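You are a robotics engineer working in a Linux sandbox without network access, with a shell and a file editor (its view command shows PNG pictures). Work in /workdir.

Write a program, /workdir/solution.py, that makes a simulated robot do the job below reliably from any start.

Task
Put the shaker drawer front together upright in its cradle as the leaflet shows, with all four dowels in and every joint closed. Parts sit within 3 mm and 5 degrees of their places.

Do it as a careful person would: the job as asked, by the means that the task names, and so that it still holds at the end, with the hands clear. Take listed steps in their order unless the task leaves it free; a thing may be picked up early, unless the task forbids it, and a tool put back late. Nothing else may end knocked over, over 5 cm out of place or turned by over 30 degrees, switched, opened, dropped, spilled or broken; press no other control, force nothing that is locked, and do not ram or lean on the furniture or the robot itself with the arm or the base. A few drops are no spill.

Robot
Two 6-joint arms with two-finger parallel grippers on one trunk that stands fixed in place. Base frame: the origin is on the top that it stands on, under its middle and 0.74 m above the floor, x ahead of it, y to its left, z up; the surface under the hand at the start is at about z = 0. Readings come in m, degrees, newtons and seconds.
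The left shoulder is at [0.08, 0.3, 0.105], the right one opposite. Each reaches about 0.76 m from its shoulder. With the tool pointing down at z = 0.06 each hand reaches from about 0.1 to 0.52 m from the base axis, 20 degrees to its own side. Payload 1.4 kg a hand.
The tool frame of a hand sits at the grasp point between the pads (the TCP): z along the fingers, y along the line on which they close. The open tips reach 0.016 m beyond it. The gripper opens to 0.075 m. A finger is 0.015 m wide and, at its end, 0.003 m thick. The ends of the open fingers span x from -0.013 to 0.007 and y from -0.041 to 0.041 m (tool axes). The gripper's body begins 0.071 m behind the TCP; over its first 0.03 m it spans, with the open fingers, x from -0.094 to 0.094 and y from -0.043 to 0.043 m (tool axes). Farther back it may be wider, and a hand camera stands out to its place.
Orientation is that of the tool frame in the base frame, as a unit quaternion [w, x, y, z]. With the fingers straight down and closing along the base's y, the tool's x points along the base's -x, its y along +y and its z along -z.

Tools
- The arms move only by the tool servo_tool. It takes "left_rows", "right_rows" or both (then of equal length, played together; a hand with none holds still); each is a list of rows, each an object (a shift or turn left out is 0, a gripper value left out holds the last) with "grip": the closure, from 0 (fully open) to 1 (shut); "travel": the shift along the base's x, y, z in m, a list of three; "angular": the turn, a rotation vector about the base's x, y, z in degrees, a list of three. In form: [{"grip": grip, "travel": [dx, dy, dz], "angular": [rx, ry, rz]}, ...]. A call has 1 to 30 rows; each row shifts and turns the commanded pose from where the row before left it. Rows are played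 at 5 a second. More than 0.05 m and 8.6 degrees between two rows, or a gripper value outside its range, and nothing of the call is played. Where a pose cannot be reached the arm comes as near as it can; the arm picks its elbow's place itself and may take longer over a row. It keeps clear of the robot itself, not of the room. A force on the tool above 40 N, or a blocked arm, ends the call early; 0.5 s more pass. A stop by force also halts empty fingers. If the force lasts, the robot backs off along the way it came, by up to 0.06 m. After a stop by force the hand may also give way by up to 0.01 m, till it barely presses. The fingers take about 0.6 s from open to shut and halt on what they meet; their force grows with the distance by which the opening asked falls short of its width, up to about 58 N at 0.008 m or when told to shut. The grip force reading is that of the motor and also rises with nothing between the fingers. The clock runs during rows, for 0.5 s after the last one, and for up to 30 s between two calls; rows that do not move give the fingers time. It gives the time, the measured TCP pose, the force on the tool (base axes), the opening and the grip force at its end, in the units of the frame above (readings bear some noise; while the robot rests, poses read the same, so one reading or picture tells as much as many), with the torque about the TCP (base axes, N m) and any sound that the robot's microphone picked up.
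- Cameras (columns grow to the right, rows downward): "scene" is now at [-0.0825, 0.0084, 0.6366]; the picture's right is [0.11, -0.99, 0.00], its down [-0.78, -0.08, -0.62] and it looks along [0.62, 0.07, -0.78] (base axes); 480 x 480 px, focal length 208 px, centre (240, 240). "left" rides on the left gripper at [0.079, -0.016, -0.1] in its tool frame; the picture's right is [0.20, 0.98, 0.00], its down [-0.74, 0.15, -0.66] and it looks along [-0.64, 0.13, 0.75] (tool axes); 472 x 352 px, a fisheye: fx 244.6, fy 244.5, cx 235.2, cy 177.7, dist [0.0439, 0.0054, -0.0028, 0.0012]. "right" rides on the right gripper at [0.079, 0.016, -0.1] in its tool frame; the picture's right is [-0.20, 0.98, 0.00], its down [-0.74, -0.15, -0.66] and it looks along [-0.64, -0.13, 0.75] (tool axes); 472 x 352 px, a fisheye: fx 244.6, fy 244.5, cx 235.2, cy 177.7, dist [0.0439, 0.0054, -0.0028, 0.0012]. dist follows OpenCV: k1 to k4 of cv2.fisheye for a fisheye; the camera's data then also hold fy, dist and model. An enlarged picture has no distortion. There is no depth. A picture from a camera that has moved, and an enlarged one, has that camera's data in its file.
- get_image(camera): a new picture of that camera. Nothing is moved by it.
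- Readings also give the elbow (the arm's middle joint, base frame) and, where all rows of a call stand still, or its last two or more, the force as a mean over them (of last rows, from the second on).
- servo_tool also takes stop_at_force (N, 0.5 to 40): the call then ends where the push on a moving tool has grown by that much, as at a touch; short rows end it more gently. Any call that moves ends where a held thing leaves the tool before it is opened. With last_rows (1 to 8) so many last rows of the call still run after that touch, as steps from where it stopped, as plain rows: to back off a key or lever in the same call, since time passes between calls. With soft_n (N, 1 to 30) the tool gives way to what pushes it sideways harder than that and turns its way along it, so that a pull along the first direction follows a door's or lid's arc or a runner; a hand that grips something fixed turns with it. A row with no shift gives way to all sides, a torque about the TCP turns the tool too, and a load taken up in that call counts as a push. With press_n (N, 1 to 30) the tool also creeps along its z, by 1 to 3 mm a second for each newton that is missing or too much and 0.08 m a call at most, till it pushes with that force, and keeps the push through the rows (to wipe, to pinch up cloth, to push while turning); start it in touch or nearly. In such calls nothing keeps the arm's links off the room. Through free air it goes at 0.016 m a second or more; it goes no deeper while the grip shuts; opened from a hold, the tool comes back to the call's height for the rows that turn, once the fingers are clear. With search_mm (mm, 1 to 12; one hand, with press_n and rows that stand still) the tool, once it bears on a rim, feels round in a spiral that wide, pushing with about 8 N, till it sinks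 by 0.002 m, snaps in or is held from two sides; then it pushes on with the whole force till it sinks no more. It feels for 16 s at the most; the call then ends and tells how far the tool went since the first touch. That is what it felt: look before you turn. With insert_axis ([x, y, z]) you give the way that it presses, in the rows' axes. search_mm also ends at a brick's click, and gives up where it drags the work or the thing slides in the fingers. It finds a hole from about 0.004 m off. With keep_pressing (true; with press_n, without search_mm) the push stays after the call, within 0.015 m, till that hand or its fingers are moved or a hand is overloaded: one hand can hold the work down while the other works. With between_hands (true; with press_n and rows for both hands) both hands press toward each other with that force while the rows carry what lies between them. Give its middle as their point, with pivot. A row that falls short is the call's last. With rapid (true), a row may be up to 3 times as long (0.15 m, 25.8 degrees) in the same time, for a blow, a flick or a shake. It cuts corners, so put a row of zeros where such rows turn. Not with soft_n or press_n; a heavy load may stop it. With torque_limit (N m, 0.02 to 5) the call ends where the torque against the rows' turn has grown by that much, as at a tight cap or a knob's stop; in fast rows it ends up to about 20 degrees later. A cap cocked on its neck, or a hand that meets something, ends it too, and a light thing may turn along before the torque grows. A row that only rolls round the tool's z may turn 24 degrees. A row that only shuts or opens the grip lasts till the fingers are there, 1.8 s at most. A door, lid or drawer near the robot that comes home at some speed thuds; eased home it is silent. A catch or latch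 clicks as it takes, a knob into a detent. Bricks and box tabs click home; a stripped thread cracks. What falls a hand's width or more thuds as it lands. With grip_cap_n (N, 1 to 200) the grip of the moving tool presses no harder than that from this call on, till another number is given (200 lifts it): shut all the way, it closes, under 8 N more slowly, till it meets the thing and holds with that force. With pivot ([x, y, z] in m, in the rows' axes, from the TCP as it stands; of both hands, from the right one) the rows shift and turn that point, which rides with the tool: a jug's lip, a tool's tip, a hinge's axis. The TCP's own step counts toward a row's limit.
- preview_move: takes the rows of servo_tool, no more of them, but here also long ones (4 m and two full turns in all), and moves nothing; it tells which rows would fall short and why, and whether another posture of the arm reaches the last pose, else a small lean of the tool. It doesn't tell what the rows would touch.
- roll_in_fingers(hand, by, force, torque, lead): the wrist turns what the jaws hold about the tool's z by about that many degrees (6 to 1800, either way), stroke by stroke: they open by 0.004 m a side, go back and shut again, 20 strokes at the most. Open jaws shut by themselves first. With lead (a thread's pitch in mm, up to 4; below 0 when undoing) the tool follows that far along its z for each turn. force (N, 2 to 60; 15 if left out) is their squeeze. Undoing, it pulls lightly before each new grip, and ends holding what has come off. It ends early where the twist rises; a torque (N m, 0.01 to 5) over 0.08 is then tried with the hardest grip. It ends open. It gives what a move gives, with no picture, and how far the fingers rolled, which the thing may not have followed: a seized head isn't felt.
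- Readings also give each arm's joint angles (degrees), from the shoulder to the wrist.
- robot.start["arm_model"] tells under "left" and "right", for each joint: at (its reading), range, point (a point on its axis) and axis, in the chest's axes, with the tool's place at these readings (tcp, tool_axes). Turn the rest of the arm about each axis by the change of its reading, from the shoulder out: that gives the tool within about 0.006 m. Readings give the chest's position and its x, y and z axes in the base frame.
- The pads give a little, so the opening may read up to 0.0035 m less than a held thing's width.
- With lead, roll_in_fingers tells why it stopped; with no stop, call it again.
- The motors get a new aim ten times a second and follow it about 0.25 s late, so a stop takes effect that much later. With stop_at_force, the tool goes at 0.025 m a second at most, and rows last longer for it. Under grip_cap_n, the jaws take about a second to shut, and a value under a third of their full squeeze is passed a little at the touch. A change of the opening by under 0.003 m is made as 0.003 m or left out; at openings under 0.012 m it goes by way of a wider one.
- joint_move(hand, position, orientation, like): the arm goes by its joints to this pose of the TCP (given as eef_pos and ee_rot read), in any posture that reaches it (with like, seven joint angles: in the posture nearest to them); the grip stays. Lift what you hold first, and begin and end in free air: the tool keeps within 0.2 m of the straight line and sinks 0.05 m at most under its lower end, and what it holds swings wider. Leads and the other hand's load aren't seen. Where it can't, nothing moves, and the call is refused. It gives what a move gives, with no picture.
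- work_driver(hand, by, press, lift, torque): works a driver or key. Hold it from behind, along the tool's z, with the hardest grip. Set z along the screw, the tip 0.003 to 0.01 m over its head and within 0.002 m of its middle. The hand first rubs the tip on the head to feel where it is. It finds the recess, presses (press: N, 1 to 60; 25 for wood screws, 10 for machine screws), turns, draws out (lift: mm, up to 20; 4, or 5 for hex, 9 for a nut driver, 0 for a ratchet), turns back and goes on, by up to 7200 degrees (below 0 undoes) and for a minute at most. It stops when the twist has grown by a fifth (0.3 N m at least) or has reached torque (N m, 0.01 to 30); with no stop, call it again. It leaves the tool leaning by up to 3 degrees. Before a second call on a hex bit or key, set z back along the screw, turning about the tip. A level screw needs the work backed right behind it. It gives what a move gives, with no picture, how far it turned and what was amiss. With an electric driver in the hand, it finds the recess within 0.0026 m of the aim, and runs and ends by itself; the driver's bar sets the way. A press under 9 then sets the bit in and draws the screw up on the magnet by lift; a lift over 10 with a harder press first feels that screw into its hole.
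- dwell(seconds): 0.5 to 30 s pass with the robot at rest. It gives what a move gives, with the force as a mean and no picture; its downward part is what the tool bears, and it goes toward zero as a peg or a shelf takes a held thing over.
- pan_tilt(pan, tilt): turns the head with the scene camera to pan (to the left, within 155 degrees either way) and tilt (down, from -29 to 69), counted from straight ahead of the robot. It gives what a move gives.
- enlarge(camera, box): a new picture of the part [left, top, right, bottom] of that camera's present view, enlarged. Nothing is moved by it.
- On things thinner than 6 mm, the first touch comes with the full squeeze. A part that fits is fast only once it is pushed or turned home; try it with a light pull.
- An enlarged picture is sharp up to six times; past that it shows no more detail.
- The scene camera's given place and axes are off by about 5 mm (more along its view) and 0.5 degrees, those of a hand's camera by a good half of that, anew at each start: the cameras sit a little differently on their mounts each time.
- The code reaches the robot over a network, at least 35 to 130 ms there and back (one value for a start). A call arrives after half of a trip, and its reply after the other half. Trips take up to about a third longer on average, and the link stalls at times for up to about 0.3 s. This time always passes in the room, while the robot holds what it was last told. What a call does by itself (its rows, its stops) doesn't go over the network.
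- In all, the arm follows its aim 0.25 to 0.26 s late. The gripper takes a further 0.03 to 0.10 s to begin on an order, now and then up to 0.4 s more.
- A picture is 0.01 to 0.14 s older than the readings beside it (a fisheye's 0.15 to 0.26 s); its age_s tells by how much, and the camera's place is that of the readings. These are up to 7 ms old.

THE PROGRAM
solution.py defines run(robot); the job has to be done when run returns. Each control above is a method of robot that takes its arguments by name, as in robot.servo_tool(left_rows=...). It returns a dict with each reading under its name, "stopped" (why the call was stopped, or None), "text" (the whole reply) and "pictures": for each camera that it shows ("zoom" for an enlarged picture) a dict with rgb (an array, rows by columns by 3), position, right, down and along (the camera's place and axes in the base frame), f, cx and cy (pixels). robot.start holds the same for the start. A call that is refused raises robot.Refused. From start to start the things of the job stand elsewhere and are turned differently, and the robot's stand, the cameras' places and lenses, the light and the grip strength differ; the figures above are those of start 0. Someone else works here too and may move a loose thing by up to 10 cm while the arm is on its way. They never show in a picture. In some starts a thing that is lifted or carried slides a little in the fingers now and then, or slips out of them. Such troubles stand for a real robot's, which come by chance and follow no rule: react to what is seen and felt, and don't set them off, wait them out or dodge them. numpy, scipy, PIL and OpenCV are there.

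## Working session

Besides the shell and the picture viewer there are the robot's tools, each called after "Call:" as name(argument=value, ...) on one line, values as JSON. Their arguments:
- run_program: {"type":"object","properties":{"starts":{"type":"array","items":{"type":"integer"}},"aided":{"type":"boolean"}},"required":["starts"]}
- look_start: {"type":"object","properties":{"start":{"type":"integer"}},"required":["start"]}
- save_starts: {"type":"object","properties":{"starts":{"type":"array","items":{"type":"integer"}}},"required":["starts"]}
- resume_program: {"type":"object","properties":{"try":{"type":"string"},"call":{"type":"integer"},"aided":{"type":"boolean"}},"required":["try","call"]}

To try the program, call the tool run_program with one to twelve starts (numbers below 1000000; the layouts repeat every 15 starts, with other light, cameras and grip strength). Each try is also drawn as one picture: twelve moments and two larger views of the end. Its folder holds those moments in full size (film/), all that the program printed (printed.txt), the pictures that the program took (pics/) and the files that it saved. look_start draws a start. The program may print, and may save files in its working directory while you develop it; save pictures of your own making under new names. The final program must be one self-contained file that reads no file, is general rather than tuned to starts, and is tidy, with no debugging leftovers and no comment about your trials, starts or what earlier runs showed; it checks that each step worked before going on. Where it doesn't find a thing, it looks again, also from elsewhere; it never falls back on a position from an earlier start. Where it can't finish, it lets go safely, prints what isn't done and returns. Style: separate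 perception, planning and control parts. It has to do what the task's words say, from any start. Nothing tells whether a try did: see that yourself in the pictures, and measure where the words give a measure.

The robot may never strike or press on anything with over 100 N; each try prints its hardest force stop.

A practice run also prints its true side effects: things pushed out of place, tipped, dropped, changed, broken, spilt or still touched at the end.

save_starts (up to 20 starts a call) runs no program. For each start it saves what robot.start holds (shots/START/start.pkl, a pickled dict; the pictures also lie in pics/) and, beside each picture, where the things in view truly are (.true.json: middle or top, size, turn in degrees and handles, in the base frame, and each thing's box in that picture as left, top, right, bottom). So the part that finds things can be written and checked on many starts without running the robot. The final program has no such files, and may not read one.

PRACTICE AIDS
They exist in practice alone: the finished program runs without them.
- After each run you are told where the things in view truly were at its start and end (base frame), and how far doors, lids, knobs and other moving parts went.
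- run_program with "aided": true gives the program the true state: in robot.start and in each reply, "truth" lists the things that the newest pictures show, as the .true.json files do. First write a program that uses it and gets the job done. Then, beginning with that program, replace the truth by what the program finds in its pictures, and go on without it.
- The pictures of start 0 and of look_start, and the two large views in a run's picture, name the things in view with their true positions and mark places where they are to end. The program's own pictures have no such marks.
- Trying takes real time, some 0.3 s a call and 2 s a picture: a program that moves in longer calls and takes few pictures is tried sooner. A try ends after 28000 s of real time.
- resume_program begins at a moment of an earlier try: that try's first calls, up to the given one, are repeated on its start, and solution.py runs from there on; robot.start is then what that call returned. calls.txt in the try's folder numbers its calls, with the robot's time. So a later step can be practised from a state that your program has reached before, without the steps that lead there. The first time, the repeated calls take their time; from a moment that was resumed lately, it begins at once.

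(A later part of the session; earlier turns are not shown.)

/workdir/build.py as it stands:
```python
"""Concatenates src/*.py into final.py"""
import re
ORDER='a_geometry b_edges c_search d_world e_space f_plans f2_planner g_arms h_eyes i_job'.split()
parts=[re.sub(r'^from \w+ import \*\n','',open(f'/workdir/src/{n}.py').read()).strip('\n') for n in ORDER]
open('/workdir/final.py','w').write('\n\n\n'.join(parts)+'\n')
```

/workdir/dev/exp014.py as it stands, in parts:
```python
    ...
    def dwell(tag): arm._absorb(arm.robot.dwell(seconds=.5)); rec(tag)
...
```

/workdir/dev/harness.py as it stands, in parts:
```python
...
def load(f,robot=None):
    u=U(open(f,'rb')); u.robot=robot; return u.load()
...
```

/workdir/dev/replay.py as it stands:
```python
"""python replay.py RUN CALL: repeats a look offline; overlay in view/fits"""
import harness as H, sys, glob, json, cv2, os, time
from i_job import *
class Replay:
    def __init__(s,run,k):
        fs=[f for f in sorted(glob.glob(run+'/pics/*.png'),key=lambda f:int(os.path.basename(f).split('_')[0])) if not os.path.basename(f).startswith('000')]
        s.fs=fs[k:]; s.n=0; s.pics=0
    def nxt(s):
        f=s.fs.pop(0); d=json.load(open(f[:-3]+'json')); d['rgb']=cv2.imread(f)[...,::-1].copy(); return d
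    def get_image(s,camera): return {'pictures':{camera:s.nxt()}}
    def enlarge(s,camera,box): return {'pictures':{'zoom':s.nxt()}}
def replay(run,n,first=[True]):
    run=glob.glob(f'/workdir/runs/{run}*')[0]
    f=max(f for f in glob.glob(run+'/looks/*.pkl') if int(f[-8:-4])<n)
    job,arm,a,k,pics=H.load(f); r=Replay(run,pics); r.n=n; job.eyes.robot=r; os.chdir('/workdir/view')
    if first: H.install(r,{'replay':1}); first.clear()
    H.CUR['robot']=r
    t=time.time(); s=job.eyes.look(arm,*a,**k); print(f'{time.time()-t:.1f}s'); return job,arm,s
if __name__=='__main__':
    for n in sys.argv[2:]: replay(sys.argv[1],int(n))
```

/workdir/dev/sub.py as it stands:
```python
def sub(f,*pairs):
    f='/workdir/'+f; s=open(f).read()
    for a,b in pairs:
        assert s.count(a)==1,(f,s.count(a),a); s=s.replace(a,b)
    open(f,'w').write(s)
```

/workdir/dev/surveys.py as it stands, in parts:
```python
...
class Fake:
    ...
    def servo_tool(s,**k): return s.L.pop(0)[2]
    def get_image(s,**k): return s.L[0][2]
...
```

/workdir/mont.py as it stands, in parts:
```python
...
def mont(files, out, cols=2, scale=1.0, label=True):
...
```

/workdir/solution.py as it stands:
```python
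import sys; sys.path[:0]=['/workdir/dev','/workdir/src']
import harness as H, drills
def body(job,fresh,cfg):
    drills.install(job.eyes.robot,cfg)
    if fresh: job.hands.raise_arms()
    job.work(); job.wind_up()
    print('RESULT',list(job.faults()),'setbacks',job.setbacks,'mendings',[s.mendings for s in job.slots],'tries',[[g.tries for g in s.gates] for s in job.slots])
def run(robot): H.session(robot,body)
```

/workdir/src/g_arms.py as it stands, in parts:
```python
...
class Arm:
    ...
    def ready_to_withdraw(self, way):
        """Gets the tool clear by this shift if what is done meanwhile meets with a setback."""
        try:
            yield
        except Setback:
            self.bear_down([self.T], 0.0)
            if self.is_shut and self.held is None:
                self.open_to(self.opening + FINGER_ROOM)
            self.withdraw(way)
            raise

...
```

```bash
cd /workdir; cat > /tmp/e4.py <<'EOF'
from sub import sub
sub('src/g_arms.py',('''        """Gets the tool clear by this shift if what is done meanwhile meets with a setback."""
        try:
            yield
        except Setback:
''','''        """Gets the tool clear by this shift if what is done meanwhile goes wrong."""
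        try:
            yield
        except Exception:
'''))
EOF
PYTHONPATH=dev python /tmp/e4.py; python build.py; python dev/lint.py
grep -E "^\s+\[(15|19|92|99|151|156|460|470)\] fit" runs/027_start67/printed.txt | cut -c1-200
n=$(grep -E "^\s+\[[0-9]+\] fit tool" runs/027_start67/printed.txt | sed -E 's/^\s+\[([0-9]+)\].*/\1/' | awk 'NR%25==1' | tr '\n' ' '); echo $n
for k in $n; do grep -E "^\s+\[$k\] fit" runs/027_start67/printed.txt | cut -c1-200; done
PYTHONPATH=dev:$PYTHONPATH python dev/replay.py 027_start67 $n 2>&1 | grep -v moved | cut -c1-200
PYTHONPATH=dev:$PYTHONPATH python dev/sides.py 027_start67 2>&1 | tail -12 | cut -c1-200
```

```text
twice []
2716 lines
  [15] fit tool 7.8mm 0.46° | rai:0.90/193 sti:0.81/30 sti:0.80/9 mun:0.88/16 sti:0.88/16 fin:0.92/24 fin:0.75/56
  [92] fit tool 1.1mm 0.28° | lea:0.89/131 cra:0.81/191 rai:0.98/166 sti:0.97/28 mun:0.82/10 sti:0.93/13 dow*:0.98/81
  [470] fit tool 0.5mm 0.13° | lea:0.94/51 cra:0.88/24 rai:0.55/28 rai:0.94/63 dow:0.73/43 mun:0.96/56 sti:0.95/18 pan*:0.72/155 dow:0.75/27 dow:0.90/19 sti:0.98/53
15 180 350 508 668 832
  [15] fit tool 7.8mm 0.46° | rai:0.90/193 sti:0.81/30 sti:0.80/9 mun:0.88/16 sti:0.88/16 fin:0.92/24 fin:0.75/56
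  [180] fit tool 1.0mm 0.19° | lea:0.91/76 cra:0.82/174 rai:0.96/194 pan:0.93/26 dow:0.92/38 pan:0.90/9 dow:0.81/20 dow*:0.79/46 rai:0.94/32
  [350] fit tool 0.7mm 0.10° | lea:0.85/60 cra:0.87/102 rai:0.94/71 sti:0.92/23 mun*:0.81/194 sti:0.94/15 rai:0.88/24
  [508] fit tool 0.9mm 0.12° | lea:0.95/20 cra:0.95/158 rai:0.96/25 rai:0.97/67 dow:0.95/19 sti:0.72/99 mun:0.96/44 pan*:0.94/69 dow:0.90/19
  [668] fit tool 0.1mm 0.17° | cra:0.92/25 rai:0.93/14 pan:0.94/31 dow:0.98/53 sti:0.92/11 dow*:0.81/25 dow:0.92/12
  [832] fit tool 2.3mm 0.12° tool 0.5mm 0.08° | lea:0.96/24 cra:0.96/114 rai*:0.92/90 rai:0.88/40 dow:0.85/12 sti:0.92/64 mun:0.89/34 dow:0.95/21 sti:0.93/13
  [15] fit tool 7.8mm 0.46° | rai:0.90/193 sti:0.81/30 sti:0.80/9 mun:0.88/16 sti:0.88/16 fin:0.92/24 fin:0.75/56
1.5s
  [180] fit tool 1.0mm 0.19° | lea:0.91/76 cra:0.82/174 rai:0.96/194 pan:0.93/26 dow:0.92/38 pan:0.90/9 dow:0.81/20 dow*:0.79/46 rai:0.94/32
3.5s
  [350] fit tool 0.7mm 0.10° | lea:0.85/60 cra:0.87/102 rai:0.94/71 sti:0.92/23 mun*:0.81/194 sti:0.94/15 rai:0.88/24
3.4s
  [508] fit tool 0.9mm 0.12° | lea:0.95/20 cra:0.95/158 rai:0.96/25 rai:0.97/67 dow:0.95/19 sti:0.72/99 mun:0.96/44 pan*:0.94/69 dow:0.90/19
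6.3s
  [668] fit tool 0.1mm 0.17° | cra:0.92/25 rai:0.93/14 pan:0.94/31 dow:0.98/53 sti:0.92/11 dow*:0.81/25 dow:0.92/12
1.1s
  [832] fit tool 2.3mm 0.12° tool 0.5mm 0.08° | lea:0.96/24 cra:0.96/114 rai*:0.92/90 rai:0.88/40 dow:0.85/12 sti:0.92/64 mun:0.89/34 dow:0.95/21 sti:0.93/13
2.8s
/workdir/runs/027_start67
   side rail True [83, 215, 79, 24] -> [ 212.9 -462.    25.1] up [-0. -0. -1.] 1.8s
   side rail False [678, 352, 81, -31] -> [123.2  10.6  25. ] up [ 0. -0.  1.] 2.1s
  survey ['rail:0.99', 'rail:0.98'] []
  look 0016
   side rail False [515, 277, -20, 0] -> [123.7   9.2  25. ] up [ 0. -0.  1.] 1.6s
  look 0815
   side rail False [225, 75, -9, -13] -> [ 214.7 -462.5   25.2] up [ 0.  0. -1.] 1.9s
```

```bash
cd /workdir; cp final.py solution.py; cp -r src bak/src_028; cp final.py bak/final_028.py; python -c "import ast;ast.parse(open('solution.py').read())"; grep -n -E "open\(|import " solution.py
```

```text
6:import collections
7:import contextlib
8:import copy
9:import itertools
10:import math
12:import cv2
13:import numpy as np
14:from scipy import ndimage
15:from scipy.spatial import ConvexHull, cKDTree
16:from scipy.spatial.transform import Rotation
```

Call:
run_program(starts=[100,101,102,103,104,105])

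```text
start 100: the program ran to its end; ended at 1761 s after 980 calls; force stops 0; side effects: none; picture: runs/028_start100/film.png
truly, at the start (base frame, m): grooved rail middle [0.253, 0.324, 0.025], turned -96.0 degrees; grooved rail middle [0.192, -0.14, 0.025], turned -71.0 degrees; middle muntin middle [0.426, 0.377, 0.064], turned -69.0 degrees; end stile middle [0.395, 0.457, 0.064], turned -69.0 degrees; inset panel middle [0.475, -0.297, 0.06], turned -104.0 degrees; wooden dowel middle [0.32, -0.211, 0.025], turned 20.0 degrees; wooden dowel middle [0.348, -0.286, 0.025], turned 20.0 degrees; end stile middle [0.456, 0.298, 0.064], turned 111.0 degrees; inset panel middle [0.557, -0.318, 0.06], turned -104.0 degrees; wooden dowel middle [0.334, -0.249, 0.025], turned 20.0 degrees; wooden dowel middle [0.361, -0.324, 0.025], turned 20.0 degrees; dowel holder middle [0.341, -0.267, 0.01], turned -70.0 degrees; stile holder middle [0.426, 0.377, 0.01], turned -69.0 degrees; panel holder middle [0.516, -0.307, 0.013], turned -104.0 degrees; leaflet middle [0.619, 0.06, 0.133], turned -90.0 degrees
truly, at the end (base frame, m): grooved rail middle [0.38, 0.06, 0.037], turned 90.0 degrees; grooved rail middle [0.38, 0.06, 0.177], turned -90.0 degrees; middle muntin middle [0.38, 0.059, 0.107], turned -90.0 degrees; end stile middle [0.38, 0.225, 0.107], turned -90.0 degrees; inset panel middle [0.38, 0.139, 0.106], turned -90.0 degrees; end stile middle [0.38, -0.105, 0.107], turned 90.0 degrees; inset panel middle [0.38, -0.02, 0.106], turned -90.0 degrees
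truly, parts that move: kitchen light switch turns from -25 (shut) to 25 (open) degrees: 25 at the start, 25 to 25 on the way, 25 at the end
Fitting the bottom rail.
Fitting the first lower dowel.
Fitting the second lower dowel.
Fitting the first stile.
Fitting the second stile.
Fitting the muntin.
Fitting the first panel.
The muntin is not home yet.
Fitting the second panel.
Fitting the first upper dowel.
Fitting the second upper dowel.
The second upper dowel is not home yet.
Fitting the top rail.
The drawer front is together.

start 101: the program ran to its end; ended at 1919 s after 1087 calls; force stops 0; side effects: none; picture: runs/028_start101/film.png
truly, at the start (base frame, m): grooved rail middle [0.319, 0.348, 0.025], turned -102.0 degrees; grooved rail middle [0.254, -0.225, 0.025], turned -85.0 degrees; middle muntin middle [0.523, 0.456, 0.064], turned -84.0 degrees; end stile middle [0.514, 0.54, 0.064], turned -84.0 degrees; inset panel middle [0.413, -0.307, 0.06], turned -98.0 degrees; wooden dowel middle [0.33, -0.222, 0.025], turned -2.0 degrees; wooden dowel middle [0.328, -0.302, 0.025], turned -2.0 degrees; end stile middle [0.531, 0.371, 0.064], turned 96.0 degrees; inset panel middle [0.496, -0.319, 0.06], turned -98.0 degrees; wooden dowel middle [0.329, -0.262, 0.025], turned -2.0 degrees; wooden dowel middle [0.327, -0.342, 0.025], turned -2.0 degrees; dowel holder middle [0.328, -0.282, 0.01], turned -92.0 degrees; panel holder middle [0.455, -0.313, 0.013], turned -98.0 degrees; stile holder middle [0.523, 0.456, 0.01], turned -84.0 degrees; leaflet middle [0.588, 0.011, 0.133], turned -86.0 degrees
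truly, at the end (base frame, m): grooved rail middle [0.38, 0.061, 0.037], turned 90.0 degrees; grooved rail middle [0.38, 0.061, 0.177], turned -90.0 degrees; middle muntin middle [0.38, 0.06, 0.107], turned -90.0 degrees; end stile middle [0.38, 0.225, 0.107], turned -90.0 degrees; inset panel middle [0.38, 0.14, 0.106], turned -90.0 degrees; end stile middle [0.38, -0.104, 0.107], turned 90.0 degrees; inset panel middle [0.38, -0.019, 0.106], turned -90.0 degrees
Fitting the bottom rail.
Fitting the first lower dowel.
Fitting the second lower dowel.
The second lower dowel is not home yet.
Fitting the first stile.
Fitting the second stile.
Fitting the muntin.
Fitting the first panel.
Fitting the second panel.
Fitting the first upper dowel.
The first upper dowel is not home yet.
The first upper dowel is not home yet.
Fitting the second upper dowel.
The second upper dowel is not home yet.
The second upper dowel is not home yet.
Fitting the top rail.
The drawer front is together.

start 102: the program ran to its end; ended at 1731 s after 990 calls; force stops 0; side effects: none; picture: runs/028_start102/film.png
truly, at the start (base frame, m): grooved rail middle [0.14, 0.248, 0.025], turned -94.0 degrees; grooved rail middle [0.21, -0.263, 0.025], turned -84.0 degrees; middle muntin middle [0.423, 0.476, 0.064], turned -121.0 degrees; end stile middle [0.466, 0.549, 0.064], turned -121.0 degrees; inset panel middle [0.412, -0.258, 0.06], turned -87.0 degrees; wooden dowel middle [0.298, -0.22, 0.025], turned 2.0 degrees; wooden dowel middle [0.301, -0.3, 0.025], turned 2.0 degrees; end stile middle [0.379, 0.403, 0.064], turned 59.0 degrees; inset panel middle [0.496, -0.253, 0.06], turned -87.0 degrees; wooden dowel middle [0.299, -0.26, 0.025], turned 2.0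 degrees; wooden dowel middle [0.302, -0.34, 0.025], turned 2.0 degrees; panel holder middle [0.454, -0.255, 0.013], turned -87.0 degrees; dowel holder middle [0.3, -0.28, 0.01], turned -88.0 degrees; stile holder middle [0.423, 0.476, 0.01], turned -121.0 degrees; leaflet middle [0.548, 0.073, 0.133], turned -90.0 degrees
truly, at the end (base frame, m): grooved rail middle [0.38, 0.061, 0.037], turned -90.0 degrees; grooved rail middle [0.38, 0.061, 0.177], turned -90.0 degrees; middle muntin middle [0.38, 0.061, 0.107], turned -90.0 degrees; end stile middle [0.38, 0.226, 0.107], turned -90.0 degrees; inset panel middle [0.38, 0.141, 0.106], turned -90.0 degrees; end stile middle [0.38, -0.105, 0.107], turned 90.0 degrees; inset panel middle [0.38, -0.018, 0.106], turned -90.0 degrees
Fitting the bottom rail.
Fitting the first lower dowel.
Fitting the second lower dowel.
Fitting the first stile.
Fitting the second stile.
Fitting the muntin.
Fitting the first panel.
The muntin is not home yet.
Fitting the second panel.
Setback: the panel does not show where it was.
Fitting the second panel.
Fitting the first upper dowel.
Fitting the second upper dowel.
The second upper dowel is not home yet.
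Fitting the top rail.
The drawer front is together.

start 103: the program ran to its end; ended at 1664 s after 996 calls; force stops 0; side effects: front dowel1 on the floor; picture: runs/028_start103/film.png
truly, at the start (base frame, m): grooved rail middle [0.208, 0.342, 0.025], turned -100.0 degrees; grooved rail middle [0.153, -0.159, 0.025], turned -92.0 degrees; middle muntin middle [0.495, 0.423, 0.064], turned -77.0 degrees; end stile middle [0.476, 0.506, 0.064], turned -77.0 degrees; inset panel middle [0.441, -0.313, 0.06], turned -72.0 degrees; wooden dowel middle [0.242, -0.234, 0.025], turned 3.0 degrees; end stile middle [0.513, 0.34, 0.064], turned 103.0 degrees; inset panel middle [0.521, -0.287, 0.06], turned -72.0 degrees; wooden dowel middle [0.24, -0.194, 0.025], turned 3.0 degrees; wooden dowel middle [0.244, -0.274, 0.025], turned 3.0 degrees; panel holder middle [0.481, -0.3, 0.013], turned -72.0 degrees; dowel holder middle [0.241, -0.214, 0.01], turned -87.0 degrees; stile holder middle [0.495, 0.423, 0.01], turned -77.0 degrees; leaflet middle [0.535, 0.051, 0.133], turned -87.0 degrees
truly, at the end (base frame, m): 
Fitting the bottom rail.
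Fitting the first lower dowel.
Fitting the second lower dowel.
Setback: a dowel slipped out of the fingers.
Fitting the second lower dowel.
Fitting the first stile.
Fitting the second stile.
Fitting the muntin.
Fitting the first panel.
Setback: the panel does not show where it was.
Fitting the first panel.
The muntin is not home yet.
Fitting the second panel.
Setback: the panel does not show where it was.
Fitting the second panel.
Fitting the first upper dowel.
The first upper dowel is not home yet.
Fitting the second upper dowel.
Setback: there is no part within reach for the second upper dowel.
Fitting the second upper dowel.
Setback: there is no part within reach for the second upper dowel.
Fitting the second upper dowel.
Setback: there is no part within reach for the second upper dowel.
Fitting the second upper dowel.
Setback: there is no part within reach for the second upper dowel.
Fitting the second upper dowel.
Setback: there is no part within reach for the second upper dowel.
Fitting the second upper dowel.
Setback: there is no part within reach for the second upper dowel.
Fitting the second upper dowel.
Setback: there is no part within reach for the second upper dowel.
Fitting the second upper dowel.
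Setback: there is no part within reach for the second upper dowel.
Fitting the second upper dowel.
Setback: there is no part within reach for the second upper dowel.
Fitting the second upper dowel.
Setback: there is no part within reach for the second upper dowel.
Fitting the second upper dowel.
Setback: there is no part within reach for the second upper dowel.
Not done: the second upper dowel is not in; the top rail is not in.

start 104: the program ran to its end; ended at 1657 s after 923 calls; force stops 0; side effects: none; picture: runs/028_start104/film.png
truly, at the start (base frame, m): grooved rail middle [0.253, 0.374, 0.025], turned -97.0 degrees; grooved rail middle [0.197, -0.259, 0.025], turned -99.0 degrees; middle muntin middle [0.485, 0.454, 0.064], turned -93.0 degrees; end stile middle [0.49, 0.539, 0.064], turned -93.0 degrees; inset panel middle [0.498, -0.297, 0.06], turned -81.0 degrees; wooden dowel middle [0.318, -0.255, 0.025], turned -15.0 degrees; wooden dowel middle [0.298, -0.332, 0.025], turned -15.0 degrees; end stile middle [0.48, 0.369, 0.064], turned 87.0 degrees; inset panel middle [0.581, -0.283, 0.06], turned -81.0 degrees; wooden dowel middle [0.308, -0.294, 0.025], turned -15.0 degrees; wooden dowel middle [0.287, -0.371, 0.025], turned -15.0 degrees; dowel holder middle [0.303, -0.313, 0.01], turned -105.0 degrees; panel holder middle [0.54, -0.29, 0.013], turned -81.0 degrees; stile holder middle [0.485, 0.454, 0.01], turned -93.0 degrees; leaflet middle [0.577, 0.074, 0.133], turned -95.0 degrees
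truly, at the end (base frame, m): grooved rail middle [0.38, 0.06, 0.037], turned 90.0 degrees; grooved rail middle [0.38, 0.061, 0.177], turned -90.0 degrees; middle muntin middle [0.38, 0.06, 0.107], turned -90.0 degrees; end stile middle [0.38, 0.226, 0.107], turned -90.0 degrees; inset panel middle [0.38, 0.14, 0.106], turned 90.0 degrees; end stile middle [0.38, -0.105, 0.107], turned 90.0 degrees; inset panel middle [0.38, -0.019, 0.106], turned 90.0 degrees
Fitting the bottom rail.
Fitting the first lower dowel.
Fitting the second lower dowel.
Fitting the first stile.
Fitting the second stile.
Fitting the muntin.
Fitting the first panel.
The muntin is not home yet.
Fitting the second panel.
Fitting the first upper dowel.
Fitting the second upper dowel.
The second upper dowel is not home yet.
Fitting the top rail.
The drawer front is together.

start 105: the program ran to its end; ended at 1867 s after 1068 calls; force stops 0; side effects: none; picture: runs/028_start105/film.png
truly, at the start (base frame, m): grooved rail middle [0.222, 0.306, 0.025], turned -99.0 degrees; grooved rail middle [0.249, -0.206, 0.025], turned -94.0 degrees; middle muntin middle [0.548, 0.423, 0.064], turned -66.0 degrees; end stile middle [0.513, 0.501, 0.064], turned -66.0 degrees; inset panel middle [0.461, -0.28, 0.06], turned -105.0 degrees; wooden dowel middle [0.359, -0.264, 0.025], turned -17.0 degrees; wooden dowel middle [0.335, -0.341, 0.025], turned -17.0 degrees; end stile middle [0.582, 0.345, 0.064], turned 114.0 degrees; inset panel middle [0.542, -0.301, 0.06], turned -105.0 degrees; wooden dowel middle [0.347, -0.303, 0.025], turned -17.0 degrees; wooden dowel middle [0.323, -0.379, 0.025], turned -17.0 degrees; dowel holder middle [0.341, -0.322, 0.01],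 turned -107.0 degrees; panel holder middle [0.501, -0.291, 0.013], turned -105.0 degrees; stile holder middle [0.548, 0.423, 0.01], turned -66.0 degrees; leaflet middle [0.575, 0.041, 0.133], turned -84.0 degrees
truly, at the end (base frame, m): grooved rail middle [0.38, 0.06, 0.037], turned 90.0 degrees; grooved rail middle [0.381, 0.06, 0.177], turned -90.0 degrees; middle muntin middle [0.38, 0.06, 0.107], turned -90.0 degrees; end stile middle [0.38, 0.225, 0.107], turned -90.0 degrees; inset panel middle [0.38, 0.14, 0.106], turned -90.0 degrees; end stile middle [0.38, -0.105, 0.107], turned 90.0 degrees; inset panel middle [0.38, -0.019, 0.106], turned -90.0 degrees
truly, parts that move: kitchen light switch turns from -25 (shut) to 25 (open) degrees: 25 at the start, 25 to 25 on the way, 25 at the end
Fitting the bottom rail.
Fitting the first lower dowel.
Fitting the second lower dowel.
Fitting the first stile.
Fitting the second stile.
Fitting the muntin.
Fitting the first panel.
Setback: the panel does not show where it was.
Fitting the first panel.
Setback: the panel does not show where it was.
Fitting the first panel.
Fitting the second panel.
Fitting the first upper dowel.
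Fitting the second upper dowel.
Fitting the top rail.
The top rail is not home yet.
The top rail is not home yet.
The top rail is not home yet.
The drawer front is together.
```

```bash
cd /workdir; ls runs/028_start103 runs/028_start103/film; sed -n 125,215p runs/028_start103/calls.txt | cut -c1-120 | awk '{printf "%s | ", $0; if (NR%4==0) print ""}'; ls runs/028_start103/pics | grep png | sed -n 60,125p | tr '\n' ' '
```

```text
runs/028_start103:
calls.txt
film
film.png
pics
printed.txt
solution.py

runs/028_start103/film:
00_0s.png
01_90s.png
02_164s.png
03_317s.png
04_460s.png
05_778s.png
06_953s.png
07_1240s.png
08_1493s.png
09_1600s.png
10_1639s.png
11_1664s.png
125 230.2 s get_image | 126 230.3 s enlarge | 127 230.4 s enlarge | 128 230.4 s enlarge | 
129 230.5 s enlarge | 130 230.6 s enlarge | 131 230.7 s enlarge | 132 231.2 s enlarge | 
133 231.3 s enlarge | 134 236.5 s servo_tool | 135 241.1 s servo_tool | 136 241.1 s get_image | 
137 242.3 s enlarge | 138 246.0 s servo_tool | 139 246.1 s get_image | 140 246.9 s enlarge | 
141 251.2 s servo_tool | 142 252.9 s servo_tool | 143 254.7 s servo_tool | 144 256.5 s servo_tool | 
145 258.3 s servo_tool | 146 261.1 s servo_tool | 147 261.2 s get_image | 148 264.5 s servo_tool | 
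149 269.5 s servo_tool | 150 269.6 s get_image | 151 269.7 s enlarge | 152 269.8 s enlarge | 
153 269.8 s enlarge | 154 269.9 s enlarge | 155 270.0 s enlarge | 156 270.1 s enlarge | 
157 270.8 s enlarge | 158 270.9 s enlarge | 159 273.3 s enlarge | 160 279.0 s servo_tool | 
161 283.6 s servo_tool | 162 283.7 s get_image | 163 284.2 s enlarge | 164 288.2 s servo_tool | 
165 288.3 s get_image | 166 289.0 s enlarge | 167 293.0 s servo_tool | 168 294.8 s servo_tool | 
169 296.6 s servo_tool | 170 298.4 s servo_tool | 171 300.3 s servo_tool | 172 303.1 s servo_tool | 
173 303.2 s get_image | 174 307.8 s servo_tool | 175 307.8 s get_image | 176 308.7 s enlarge | 
177 308.8 s enlarge | 178 313.4 s servo_tool | 179 315.3 s servo_tool | 180 317.3 s servo_tool | 
181 317.4 s get_image | 182 318.0 s enlarge | 183 318.0 s enlarge | 184 322.7 s servo_tool | 
185 324.5 s servo_tool | 186 324.6 s get_image | 187 325.1 s enlarge | 188 325.2 s enlarge | 
189 331.1 s servo_tool | 190 333.3 s servo_tool | 191 335.9 s servo_tool | 192 335.9 s get_image | 
193 336.6 s enlarge | 194 336.7 s enlarge | 195 341.7 s servo_tool | 196 341.8 s get_image | 
197 342.6 s enlarge | 198 342.7 s enlarge | 199 348.1 s servo_tool | 200 349.7 s servo_tool | 
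201 352.5 s servo_tool | 202 354.3 s servo_tool | 203 354.4 s get_image | 204 354.9 s enlarge | 
205 354.9 s enlarge | 206 363.1 s servo_tool | 207 363.2 s get_image | 208 363.3 s enlarge | 
209 363.4 s enlarge | 210 363.4 s enlarge | 211 363.5 s enlarge | 212 363.6 s enlarge | 
213 363.7 s enlarge | 214 364.4 s enlarge | 215 364.4 s enlarge | 1005_zoom.png 1006_zoom.png 1007_zoom.png 1008_zoom.png 1009_zoom.png 1010_zoom.png 1011_zoom.png 1012_zoom.png 1013_zoom.png 1014_scene.png 1015_zoom.png 1016_zoom.png 1017_zoom.png 1018_zoom.png 1019_zoom.png 1020_zoom.png 1021_zoom.png 1022_zoom.png 1023_zoom.png 1024_zoom.png 1025_scene.png 1026_zoom.png 1027_zoom.png 1028_zoom.png 1029_zoom.png 1030_zoom.png 1031_zoom.png 1032_zoom.png 1033_zoom.png 1034_zoom.png 1035_zoom.png 1036_scene.png 1037_zoom.png 1038_zoom.png 1039_zoom.png 1040_zoom.png 1041_zoom.png 1042_zoom.png 1043_zoom.png 1044_zoom.png 1045_zoom.png 1046_zoom.png 106_left.png 108_left.png 109_zoom.png 111_zoom.png 115_left.png 116_zoom.png 118_zoom.png 121_left.png 122_zoom.png 123_zoom.png 126_left.png 127_zoom.png 128_zoom.png 131_left.png 132_zoom.png 133_zoom.png 136_left.png 137_zoom.png 138_zoom.png 144_left.png 145_zoom.png 146_zoom.png 148_scene.png 149_zoom.png 
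```

View /workdir/runs/028_start103/film.png

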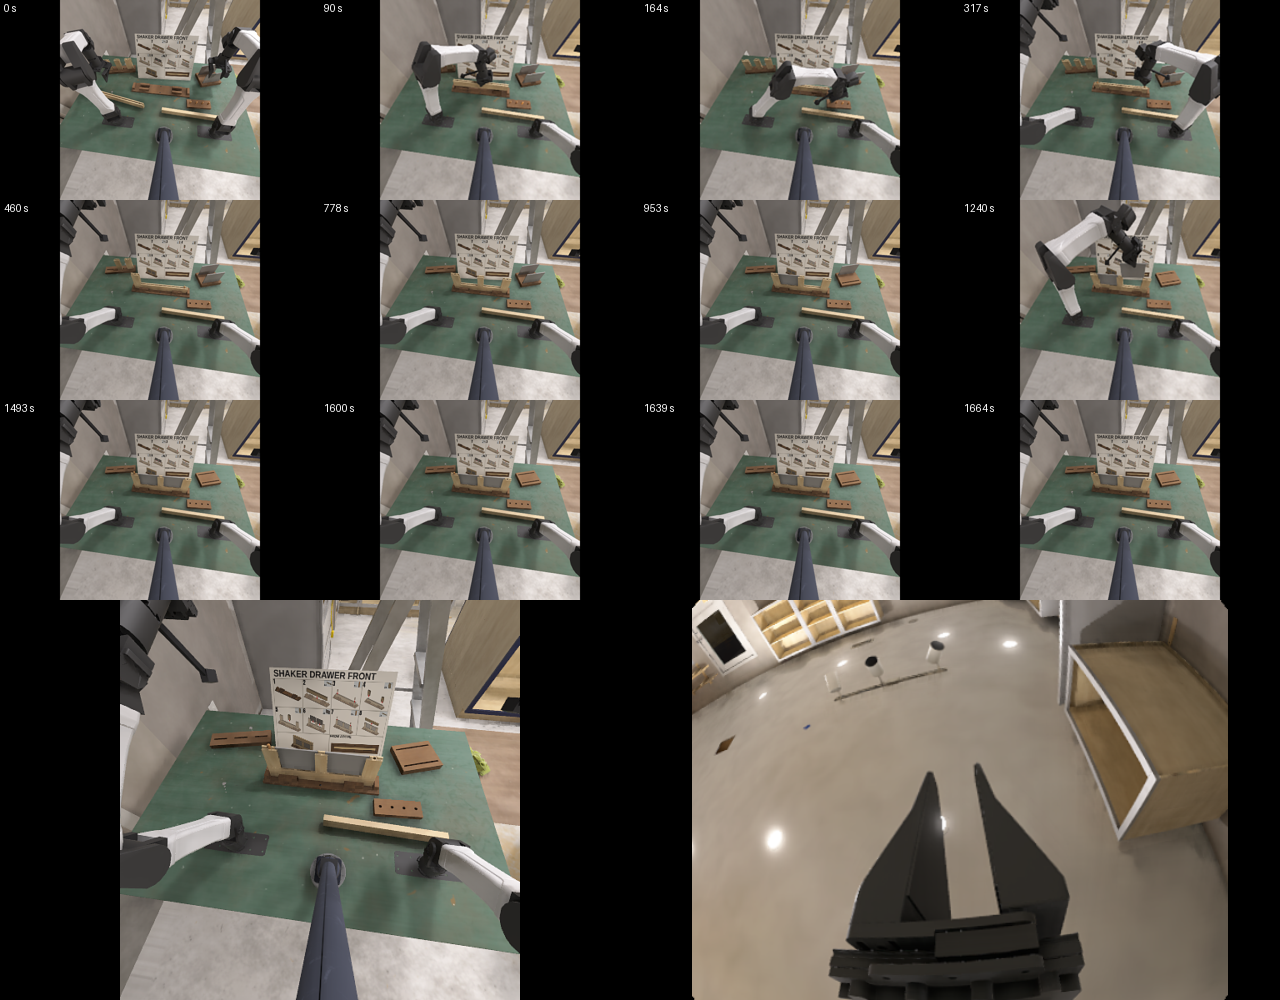

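```bash
cd /workdir; ls runs/028_start103/pics | grep png | sort -n | awk -F_ '$1>=160 && $1<=225' | tr '\n' ' '; cat mont.py | head -30
```

```text
160_zoom.png 163_right.png 164_zoom.png 172_right.png 175_scene.png 176_zoom.png 177_zoom.png 178_zoom.png 179_zoom.png 180_zoom.png 181_zoom.png 182_zoom.png 183_zoom.png 184_zoom.png 187_right.png 188_zoom.png 191_right.png 192_zoom.png 200_right.png 202_right.png 203_zoom.png 204_zoom.png 209_right.png 210_zoom.png 211_zoom.png 214_right.png 215_zoom.png 216_zoom.png 221_right.png 222_zoom.png 223_zoom.png 225_right.png import sys, cv2, numpy as np
def mont(files, out, cols=2, scale=1.0, label=True):
    ims=[cv2.imread(f) if isinstance(f,str) else f for f in files]
    h=max(i.shape[0] for i in ims); w=max(i.shape[1] for i in ims)
    rows=(len(ims)+cols-1)//cols
    H,W=int(h*scale),int(w*scale)
    M=np.zeros((rows*H,cols*W,3),np.uint8)
    for k,i in enumerate(ims):
        j=cv2.resize(i,(int(i.shape[1]*scale),int(i.shape[0]*scale)),interpolation=cv2.INTER_CUBIC if scale>1 else cv2.INTER_AREA)
        if label and isinstance(files[k],str): cv2.putText(j,files[k].split('/')[-1][:-4],(3,14),0,0.45,(0,255,255),1)
        M[(k//cols)*H:(k//cols)*H+j.shape[0],(k%cols)*W:(k%cols)*W+j.shape[1]]=j
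    cv2.imwrite(out,M)
if __name__=='__main__':
    mont(sys.argv[4:],sys.argv[1],int(sys.argv[2]),float(sys.argv[3]))
```

```bash
cd /workdir; p=runs/028_start103/pics; python - <<'EOF'
import cv2,json
from mont import mont
p='/workdir/runs/028_start103/pics/'
fs=['163_right','164_zoom','172_right','175_scene','180_zoom','181_zoom','183_zoom','184_zoom','187_right']
ims=[]
for f in fs:
    i=cv2.imread(p+f+'.png'); s=480/max(i.shape[:2]); i=cv2.resize(i,None,fx=s,fy=s); cv2.putText(i,f,(3,14),0,.5,(0,255,255),1); ims.append(i)
mont(ims,'view/a.jpg',3)
print(json.load(open(p+'172_right.json')))
EOF
```

```text
{'position': [0.1518, -0.2351, 0.1519], 'right': [-0.3235, 0.9457, 0.0327], 'down': [0.5856, 0.1731, 0.7918], 'along': [0.7432, 0.2754, -0.6097], 'f': 244.6, 'cx': 235.2, 'cy': 177.7, 'fy': 244.5, 'dist': [0.0439, 0.0054, -0.0028, 0.0012], 'model': 'fisheye', 'age_s': 0.245}
```

View /workdir/view/a.jpg

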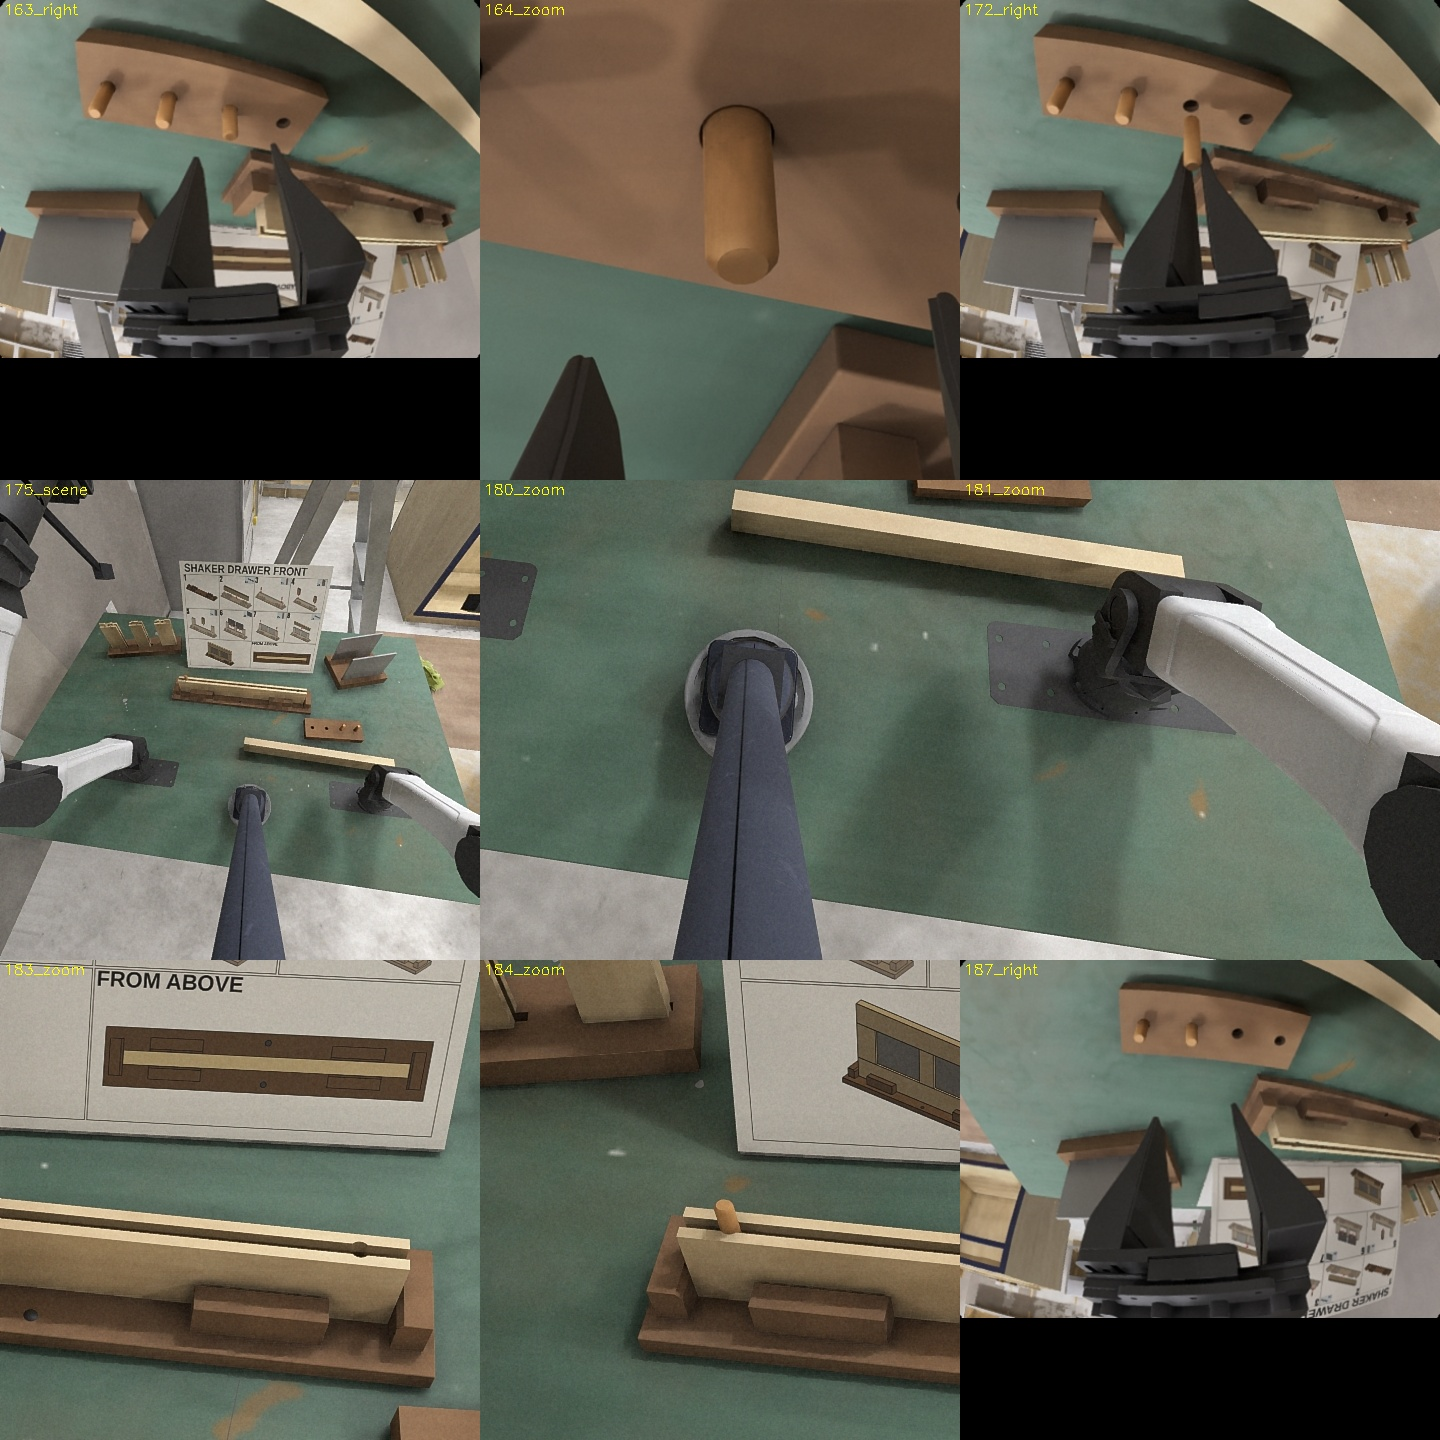

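```bash
cd /workdir; cat > solution.py <<'EOF'
def run(robot):
    s = robot.start
    print(s.get("text", "")[:1800])
    print("stopped:", s.get("stopped"))
    def dow(r): return [(t.get("name"), t.get("middle")) for t in (r.get("truth") or []) if "dowel" in str(t.get("name")) and "holder" not in str(t.get("name"))]
    print(dow(s))
    for k in range(10):
        r = robot.get_image(camera="scene")
        print(r.get("clock"), dow(r))
        r = robot.dwell(seconds=0.5)
        print(r.get("clock"), [l for l in r["text"].split("\n") if "heard" in l])
EOF
```

```text
(no output)
```

Call:
resume_program(try="028_start103", call=148, aided=true)

```text
start 103: the program ran to its end; ended at 276 s after 20 calls; force stops 0; side effects: front dowel1 on the floor; picture: runs/029_start103/film.png
truly, at the start (base frame, m): grooved rail middle [0.208, 0.342, 0.025], turned -100.0 degrees; grooved rail middle [0.153, -0.159, 0.025], turned -92.0 degrees; middle muntin middle [0.495, 0.423, 0.064], turned -77.0 degrees; end stile middle [0.476, 0.506, 0.064], turned -77.0 degrees; inset panel middle [0.441, -0.313, 0.06], turned -72.0 degrees; wooden dowel middle [0.242, -0.234, 0.025], turned 3.0 degrees; end stile middle [0.513, 0.34, 0.064], turned 103.0 degrees; inset panel middle [0.521, -0.287, 0.06], turned -72.0 degrees; wooden dowel middle [0.24, -0.194, 0.025], turned 3.0 degrees; wooden dowel middle [0.244, -0.274, 0.025], turned 3.0 degrees; panel holder middle [0.481, -0.3, 0.013], turned -72.0 degrees; dowel holder middle [0.241, -0.214, 0.01], turned -87.0 degrees; stile holder middle [0.495, 0.423, 0.01], turned -77.0 degrees; leaflet middle [0.535, 0.051, 0.133], turned -87.0 degrees
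truly, at the end (base frame, m): 
clock: 264.5
left_eef_pos: [0.3565, 0.2954, 0.5164]
left_ee_rot: [0.795, -0.006, 0.606, -0.026]
left_force: [-0.4, -0.6, 1.4]
left_ft_torque: [-0.01, 0.01, -0.01]
left_grip_width: 0.024
left_gripper_force: 0.0
left_joint angles: [-0.7, -34.8, 0.0, 95.3, 14.0, 88.0, 3.0]
left_elbow: [-0.0702, 0.2981, 0.322]
right_eef_pos: [0.3003, -0.1532, 0.1196]
right_ee_rot: [0.074, -0.484, 0.871, 0.041]
right_force: [0.4, -0.1, -1.1]
right_ft_torque: [-0.01, 0.0, 0.03]
right_grip_width: 0.0
right_gripper_force: 34.2
right_joint angles: [32.7, 2.6, 0.0, 102.3, 66.4, 85.9, -25.0]
right_elbow: [0.0868, -0.283, 0.3689]
right joints allow a turn about the tool's z of: [150.0, -90.0]
chest position: [-0.0, 0.0002, 0.1051]
chest axes: [[1.0, 0.0, 0.0], [0.0, 1.0, 0.0], [0.0, 0.0, 1.0]]
head pan, tilt: [7.5, 60.9]
heard: thud, thud, thud, thud
stopped in row 6 (right hand): the held thing left the tool; the commanded pose is now the measured one
stopped: stopped in row 6 (right hand): the held thing left the tool; the commanded pose is now the measured one
[]
None []
265.7 ['heard: thud, thud']
None []
266.8 []
None []
268.0 []
None []
269.1 []
None []
270.3 []
None []
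271.4 []
None []
272.6 []
None []
273.7 []
None []
274.9 []
None []
276.0 []
```

```bash
cd /workdir; cat > dev/probe_drop.py <<'EOF'
import time
CAP = None
def run(robot):
    s = robot.start
    print(s["clock"], s["right_eef_pos"], s["right_grip_width"], s["right_gripper_force"])
    robot.get_image(camera="right")
    time.sleep(1.3)
    extra = {} if CAP is None else {"grip_cap_n": CAP}
    rows = [{"travel": [k * v for v in (0.016, 0.011, 0.013)]} for k in (.33, .67, 1, 1, 1, 1, 1, .67, .33, 0, 0, 0)]
    r = robot.servo_tool(right_rows=rows, **extra)
    print(r["clock"], r["right_eef_pos"], r["right_grip_width"], r["right_gripper_force"], r["stopped"], [l for l in r["text"].split("\n") if "heard" in l])
    for k in range(4):
        r = robot.dwell(seconds=1.0)
        print(r["clock"], r["right_grip_width"], [l for l in r["text"].split("\n") if "heard" in l])
    r = robot.get_image(camera="scene")
    print([t for t in r.get("truth") or [] if "dowel" in str(t)][:5])
EOF
cp dev/probe_drop.py solution.py
```

```text
(no output)
```

Call:
resume_program(try="028_start103", call=146, aided=true)

```text
start 103: the program ran to its end; ended at 271 s after 7 calls; force stops 0; side effects: none; picture: runs/030_start103/film.png
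truly, at the start (base frame, m): grooved rail middle [0.208, 0.342, 0.025], turned -100.0 degrees; grooved rail middle [0.153, -0.159, 0.025], turned -92.0 degrees; middle muntin middle [0.495, 0.423, 0.064], turned -77.0 degrees; end stile middle [0.476, 0.506, 0.064], turned -77.0 degrees; inset panel middle [0.441, -0.313, 0.06], turned -72.0 degrees; wooden dowel middle [0.242, -0.234, 0.025], turned 3.0 degrees; end stile middle [0.513, 0.34, 0.064], turned 103.0 degrees; inset panel middle [0.521, -0.287, 0.06], turned -72.0 degrees; wooden dowel middle [0.24, -0.194, 0.025], turned 3.0 degrees; wooden dowel middle [0.244, -0.274, 0.025], turned 3.0 degrees; panel holder middle [0.481, -0.3, 0.013], turned -72.0 degrees; dowel holder middle [0.241, -0.214, 0.01], turned -87.0 degrees; stile holder middle [0.495, 0.423, 0.01], turned -77.0 degrees; leaflet middle [0.535, 0.051, 0.133], turned -87.0 degrees
truly, at the end (base frame, m): grooved rail middle [0.33, 0.06, 0.037], turned 90.0 degrees; grooved rail middle [0.153, -0.159, 0.025], turned -92.0 degrees; middle muntin middle [0.495, 0.423, 0.064], turned -77.0 degrees; end stile middle [0.476, 0.506, 0.064], turned -77.0 degrees; inset panel middle [0.441, -0.313, 0.06], turned -72.0 degrees; wooden dowel middle [0.33, 0.225, 0.06], turned 71.0 degrees; wooden dowel middle [0.242, -0.236, 0.025], turned 3.0 degrees; end stile middle [0.513, 0.34, 0.064], turned 103.0 degrees; inset panel middle [0.521, -0.287, 0.06], turned -72.0 degrees; wooden dowel middle [0.172, -0.243, 0.005], turned -35.0 degrees; wooden dowel middle [0.244, -0.275, 0.025], turned 3.0 degrees; dowel holder middle [0.241, -0.215, 0.01], turned -87.0 degrees; panel holder middle [0.481, -0.3, 0.013], turned -72.0 degrees; leaflet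 middle [0.535, 0.051, 0.133], turned -87.0 degrees
261.1 [0.2449, -0.2006, 0.0689] 0.0073 59.8
264.4 [0.3032, -0.16, 0.119] 0.0 34.9 stopped in row 5 (right hand): the held thing left the tool; the commanded pose is now the measured one ['heard: thud']
266.0 0.0 []
267.6 0.0 []
269.1 0.0 []
270.7 0.0 []
[{'name': 'wooden dowel', 'centre': [0.33, 0.225, 0.06], 'size': [0.01, 0.01, 0.038], 'yaw': 71.0, 'tilt': 0, 'foot_top_z': [0.041, 0.079]}, {'name': 'wooden dowel', 'centre': [0.242, -0.236, 0.025], 'size': [0.01, 0.01, 0.038], 'yaw': 3.0, 'tilt': 0, 'foot_top_z': [0.006, 0.044]}, {'name': 'wooden dowel', 'centre': [0.172, -0.243, 0.005], 'size': [0.01, 0.01, 0.038], 'yaw': -35.0, 'tilt': 90, 'foot_top_z': [-0.002, 0.011]}, {'name': 'wooden dowel', 'centre': [0.244, -0.275, 0.025], 'size': [0.01, 0.01, 0.038], 'yaw': 3.0, 'tilt': 0, 'foot_top_z': [0.006, 0.044]}, {'name': 'dowel holder', 'centre': [0.241, -0.215, 0.01], 'size': [0.16, 0.06, 0.019], 'yaw': -87.0, 'tilt': 0, 'foot_top_z': [0.0, 0.019]}]
```

```bash
cd /workdir; sed 's/^CAP = None/CAP = 12/' dev/probe_drop.py > solution.py; head -3 solution.py
```

```text
import time
CAP = 12
def run(robot):
```

Call:
resume_program(try="028_start103", call=146, aided=true)

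```text
start 103: the program ran to its end; ended at 270 s after 7 calls; force stops 0; side effects: none; picture: runs/031_start103/film.png
truly, at the start (base frame, m): grooved rail middle [0.208, 0.342, 0.025], turned -100.0 degrees; grooved rail middle [0.153, -0.159, 0.025], turned -92.0 degrees; middle muntin middle [0.495, 0.423, 0.064], turned -77.0 degrees; end stile middle [0.476, 0.506, 0.064], turned -77.0 degrees; inset panel middle [0.441, -0.313, 0.06], turned -72.0 degrees; wooden dowel middle [0.242, -0.234, 0.025], turned 3.0 degrees; end stile middle [0.513, 0.34, 0.064], turned 103.0 degrees; inset panel middle [0.521, -0.287, 0.06], turned -72.0 degrees; wooden dowel middle [0.24, -0.194, 0.025], turned 3.0 degrees; wooden dowel middle [0.244, -0.274, 0.025], turned 3.0 degrees; panel holder middle [0.481, -0.3, 0.013], turned -72.0 degrees; dowel holder middle [0.241, -0.214, 0.01], turned -87.0 degrees; stile holder middle [0.495, 0.423, 0.01], turned -77.0 degrees; leaflet middle [0.535, 0.051, 0.133], turned -87.0 degrees
truly, at the end (base frame, m): grooved rail middle [0.33, 0.06, 0.037], turned 90.0 degrees; grooved rail middle [0.153, -0.159, 0.025], turned -92.0 degrees; middle muntin middle [0.495, 0.423, 0.064], turned -77.0 degrees; end stile middle [0.476, 0.506, 0.064], turned -77.0 degrees; inset panel middle [0.441, -0.313, 0.06], turned -72.0 degrees; wooden dowel middle [0.33, 0.225, 0.06], turned 71.0 degrees; wooden dowel middle [0.242, -0.236, 0.025], turned 3.0 degrees; end stile middle [0.513, 0.34, 0.064], turned 103.0 degrees; inset panel middle [0.521, -0.287, 0.06], turned -72.0 degrees; wooden dowel middle [0.257, -0.204, 0.024], turned -73.0 degrees; wooden dowel middle [0.244, -0.275, 0.025], turned 3.0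 degrees; dowel holder middle [0.241, -0.215, 0.01], turned -87.0 degrees; panel holder middle [0.481, -0.3, 0.013], turned -72.0 degrees; leaflet middle [0.535, 0.051, 0.133], turned -87.0 degrees
261.1 [0.2449, -0.2006, 0.0689] 0.0073 59.8
263.8 [0.2616, -0.1894, 0.084] 0.0 19.6 stopped in row 3 (right hand): the held thing left the tool; the commanded pose is now the measured one []
265.4 0.0 []
267.0 0.0 []
268.5 0.0 []
270.1 0.0 []
[{'name': 'wooden dowel', 'centre': [0.33, 0.225, 0.06], 'size': [0.01, 0.01, 0.038], 'yaw': 71.0, 'tilt': 0, 'foot_top_z': [0.041, 0.079]}, {'name': 'wooden dowel', 'centre': [0.242, -0.236, 0.025], 'size': [0.01, 0.01, 0.038], 'yaw': 3.0, 'tilt': 0, 'foot_top_z': [0.006, 0.044]}, {'name': 'wooden dowel', 'centre': [0.257, -0.204, 0.024], 'size': [0.01, 0.01, 0.038], 'yaw': -73.0, 'tilt': 90, 'foot_top_z': [0.018, 0.03]}, {'name': 'wooden dowel', 'centre': [0.244, -0.275, 0.025], 'size': [0.01, 0.01, 0.038], 'yaw': 3.0, 'tilt': 0, 'foot_top_z': [0.006, 0.044]}, {'name': 'dowel holder', 'centre': [0.241, -0.215, 0.01], 'size': [0.16, 0.06, 0.019], 'yaw': -87.0, 'tilt': 0, 'foot_top_z': [0.0, 0.019]}]
```

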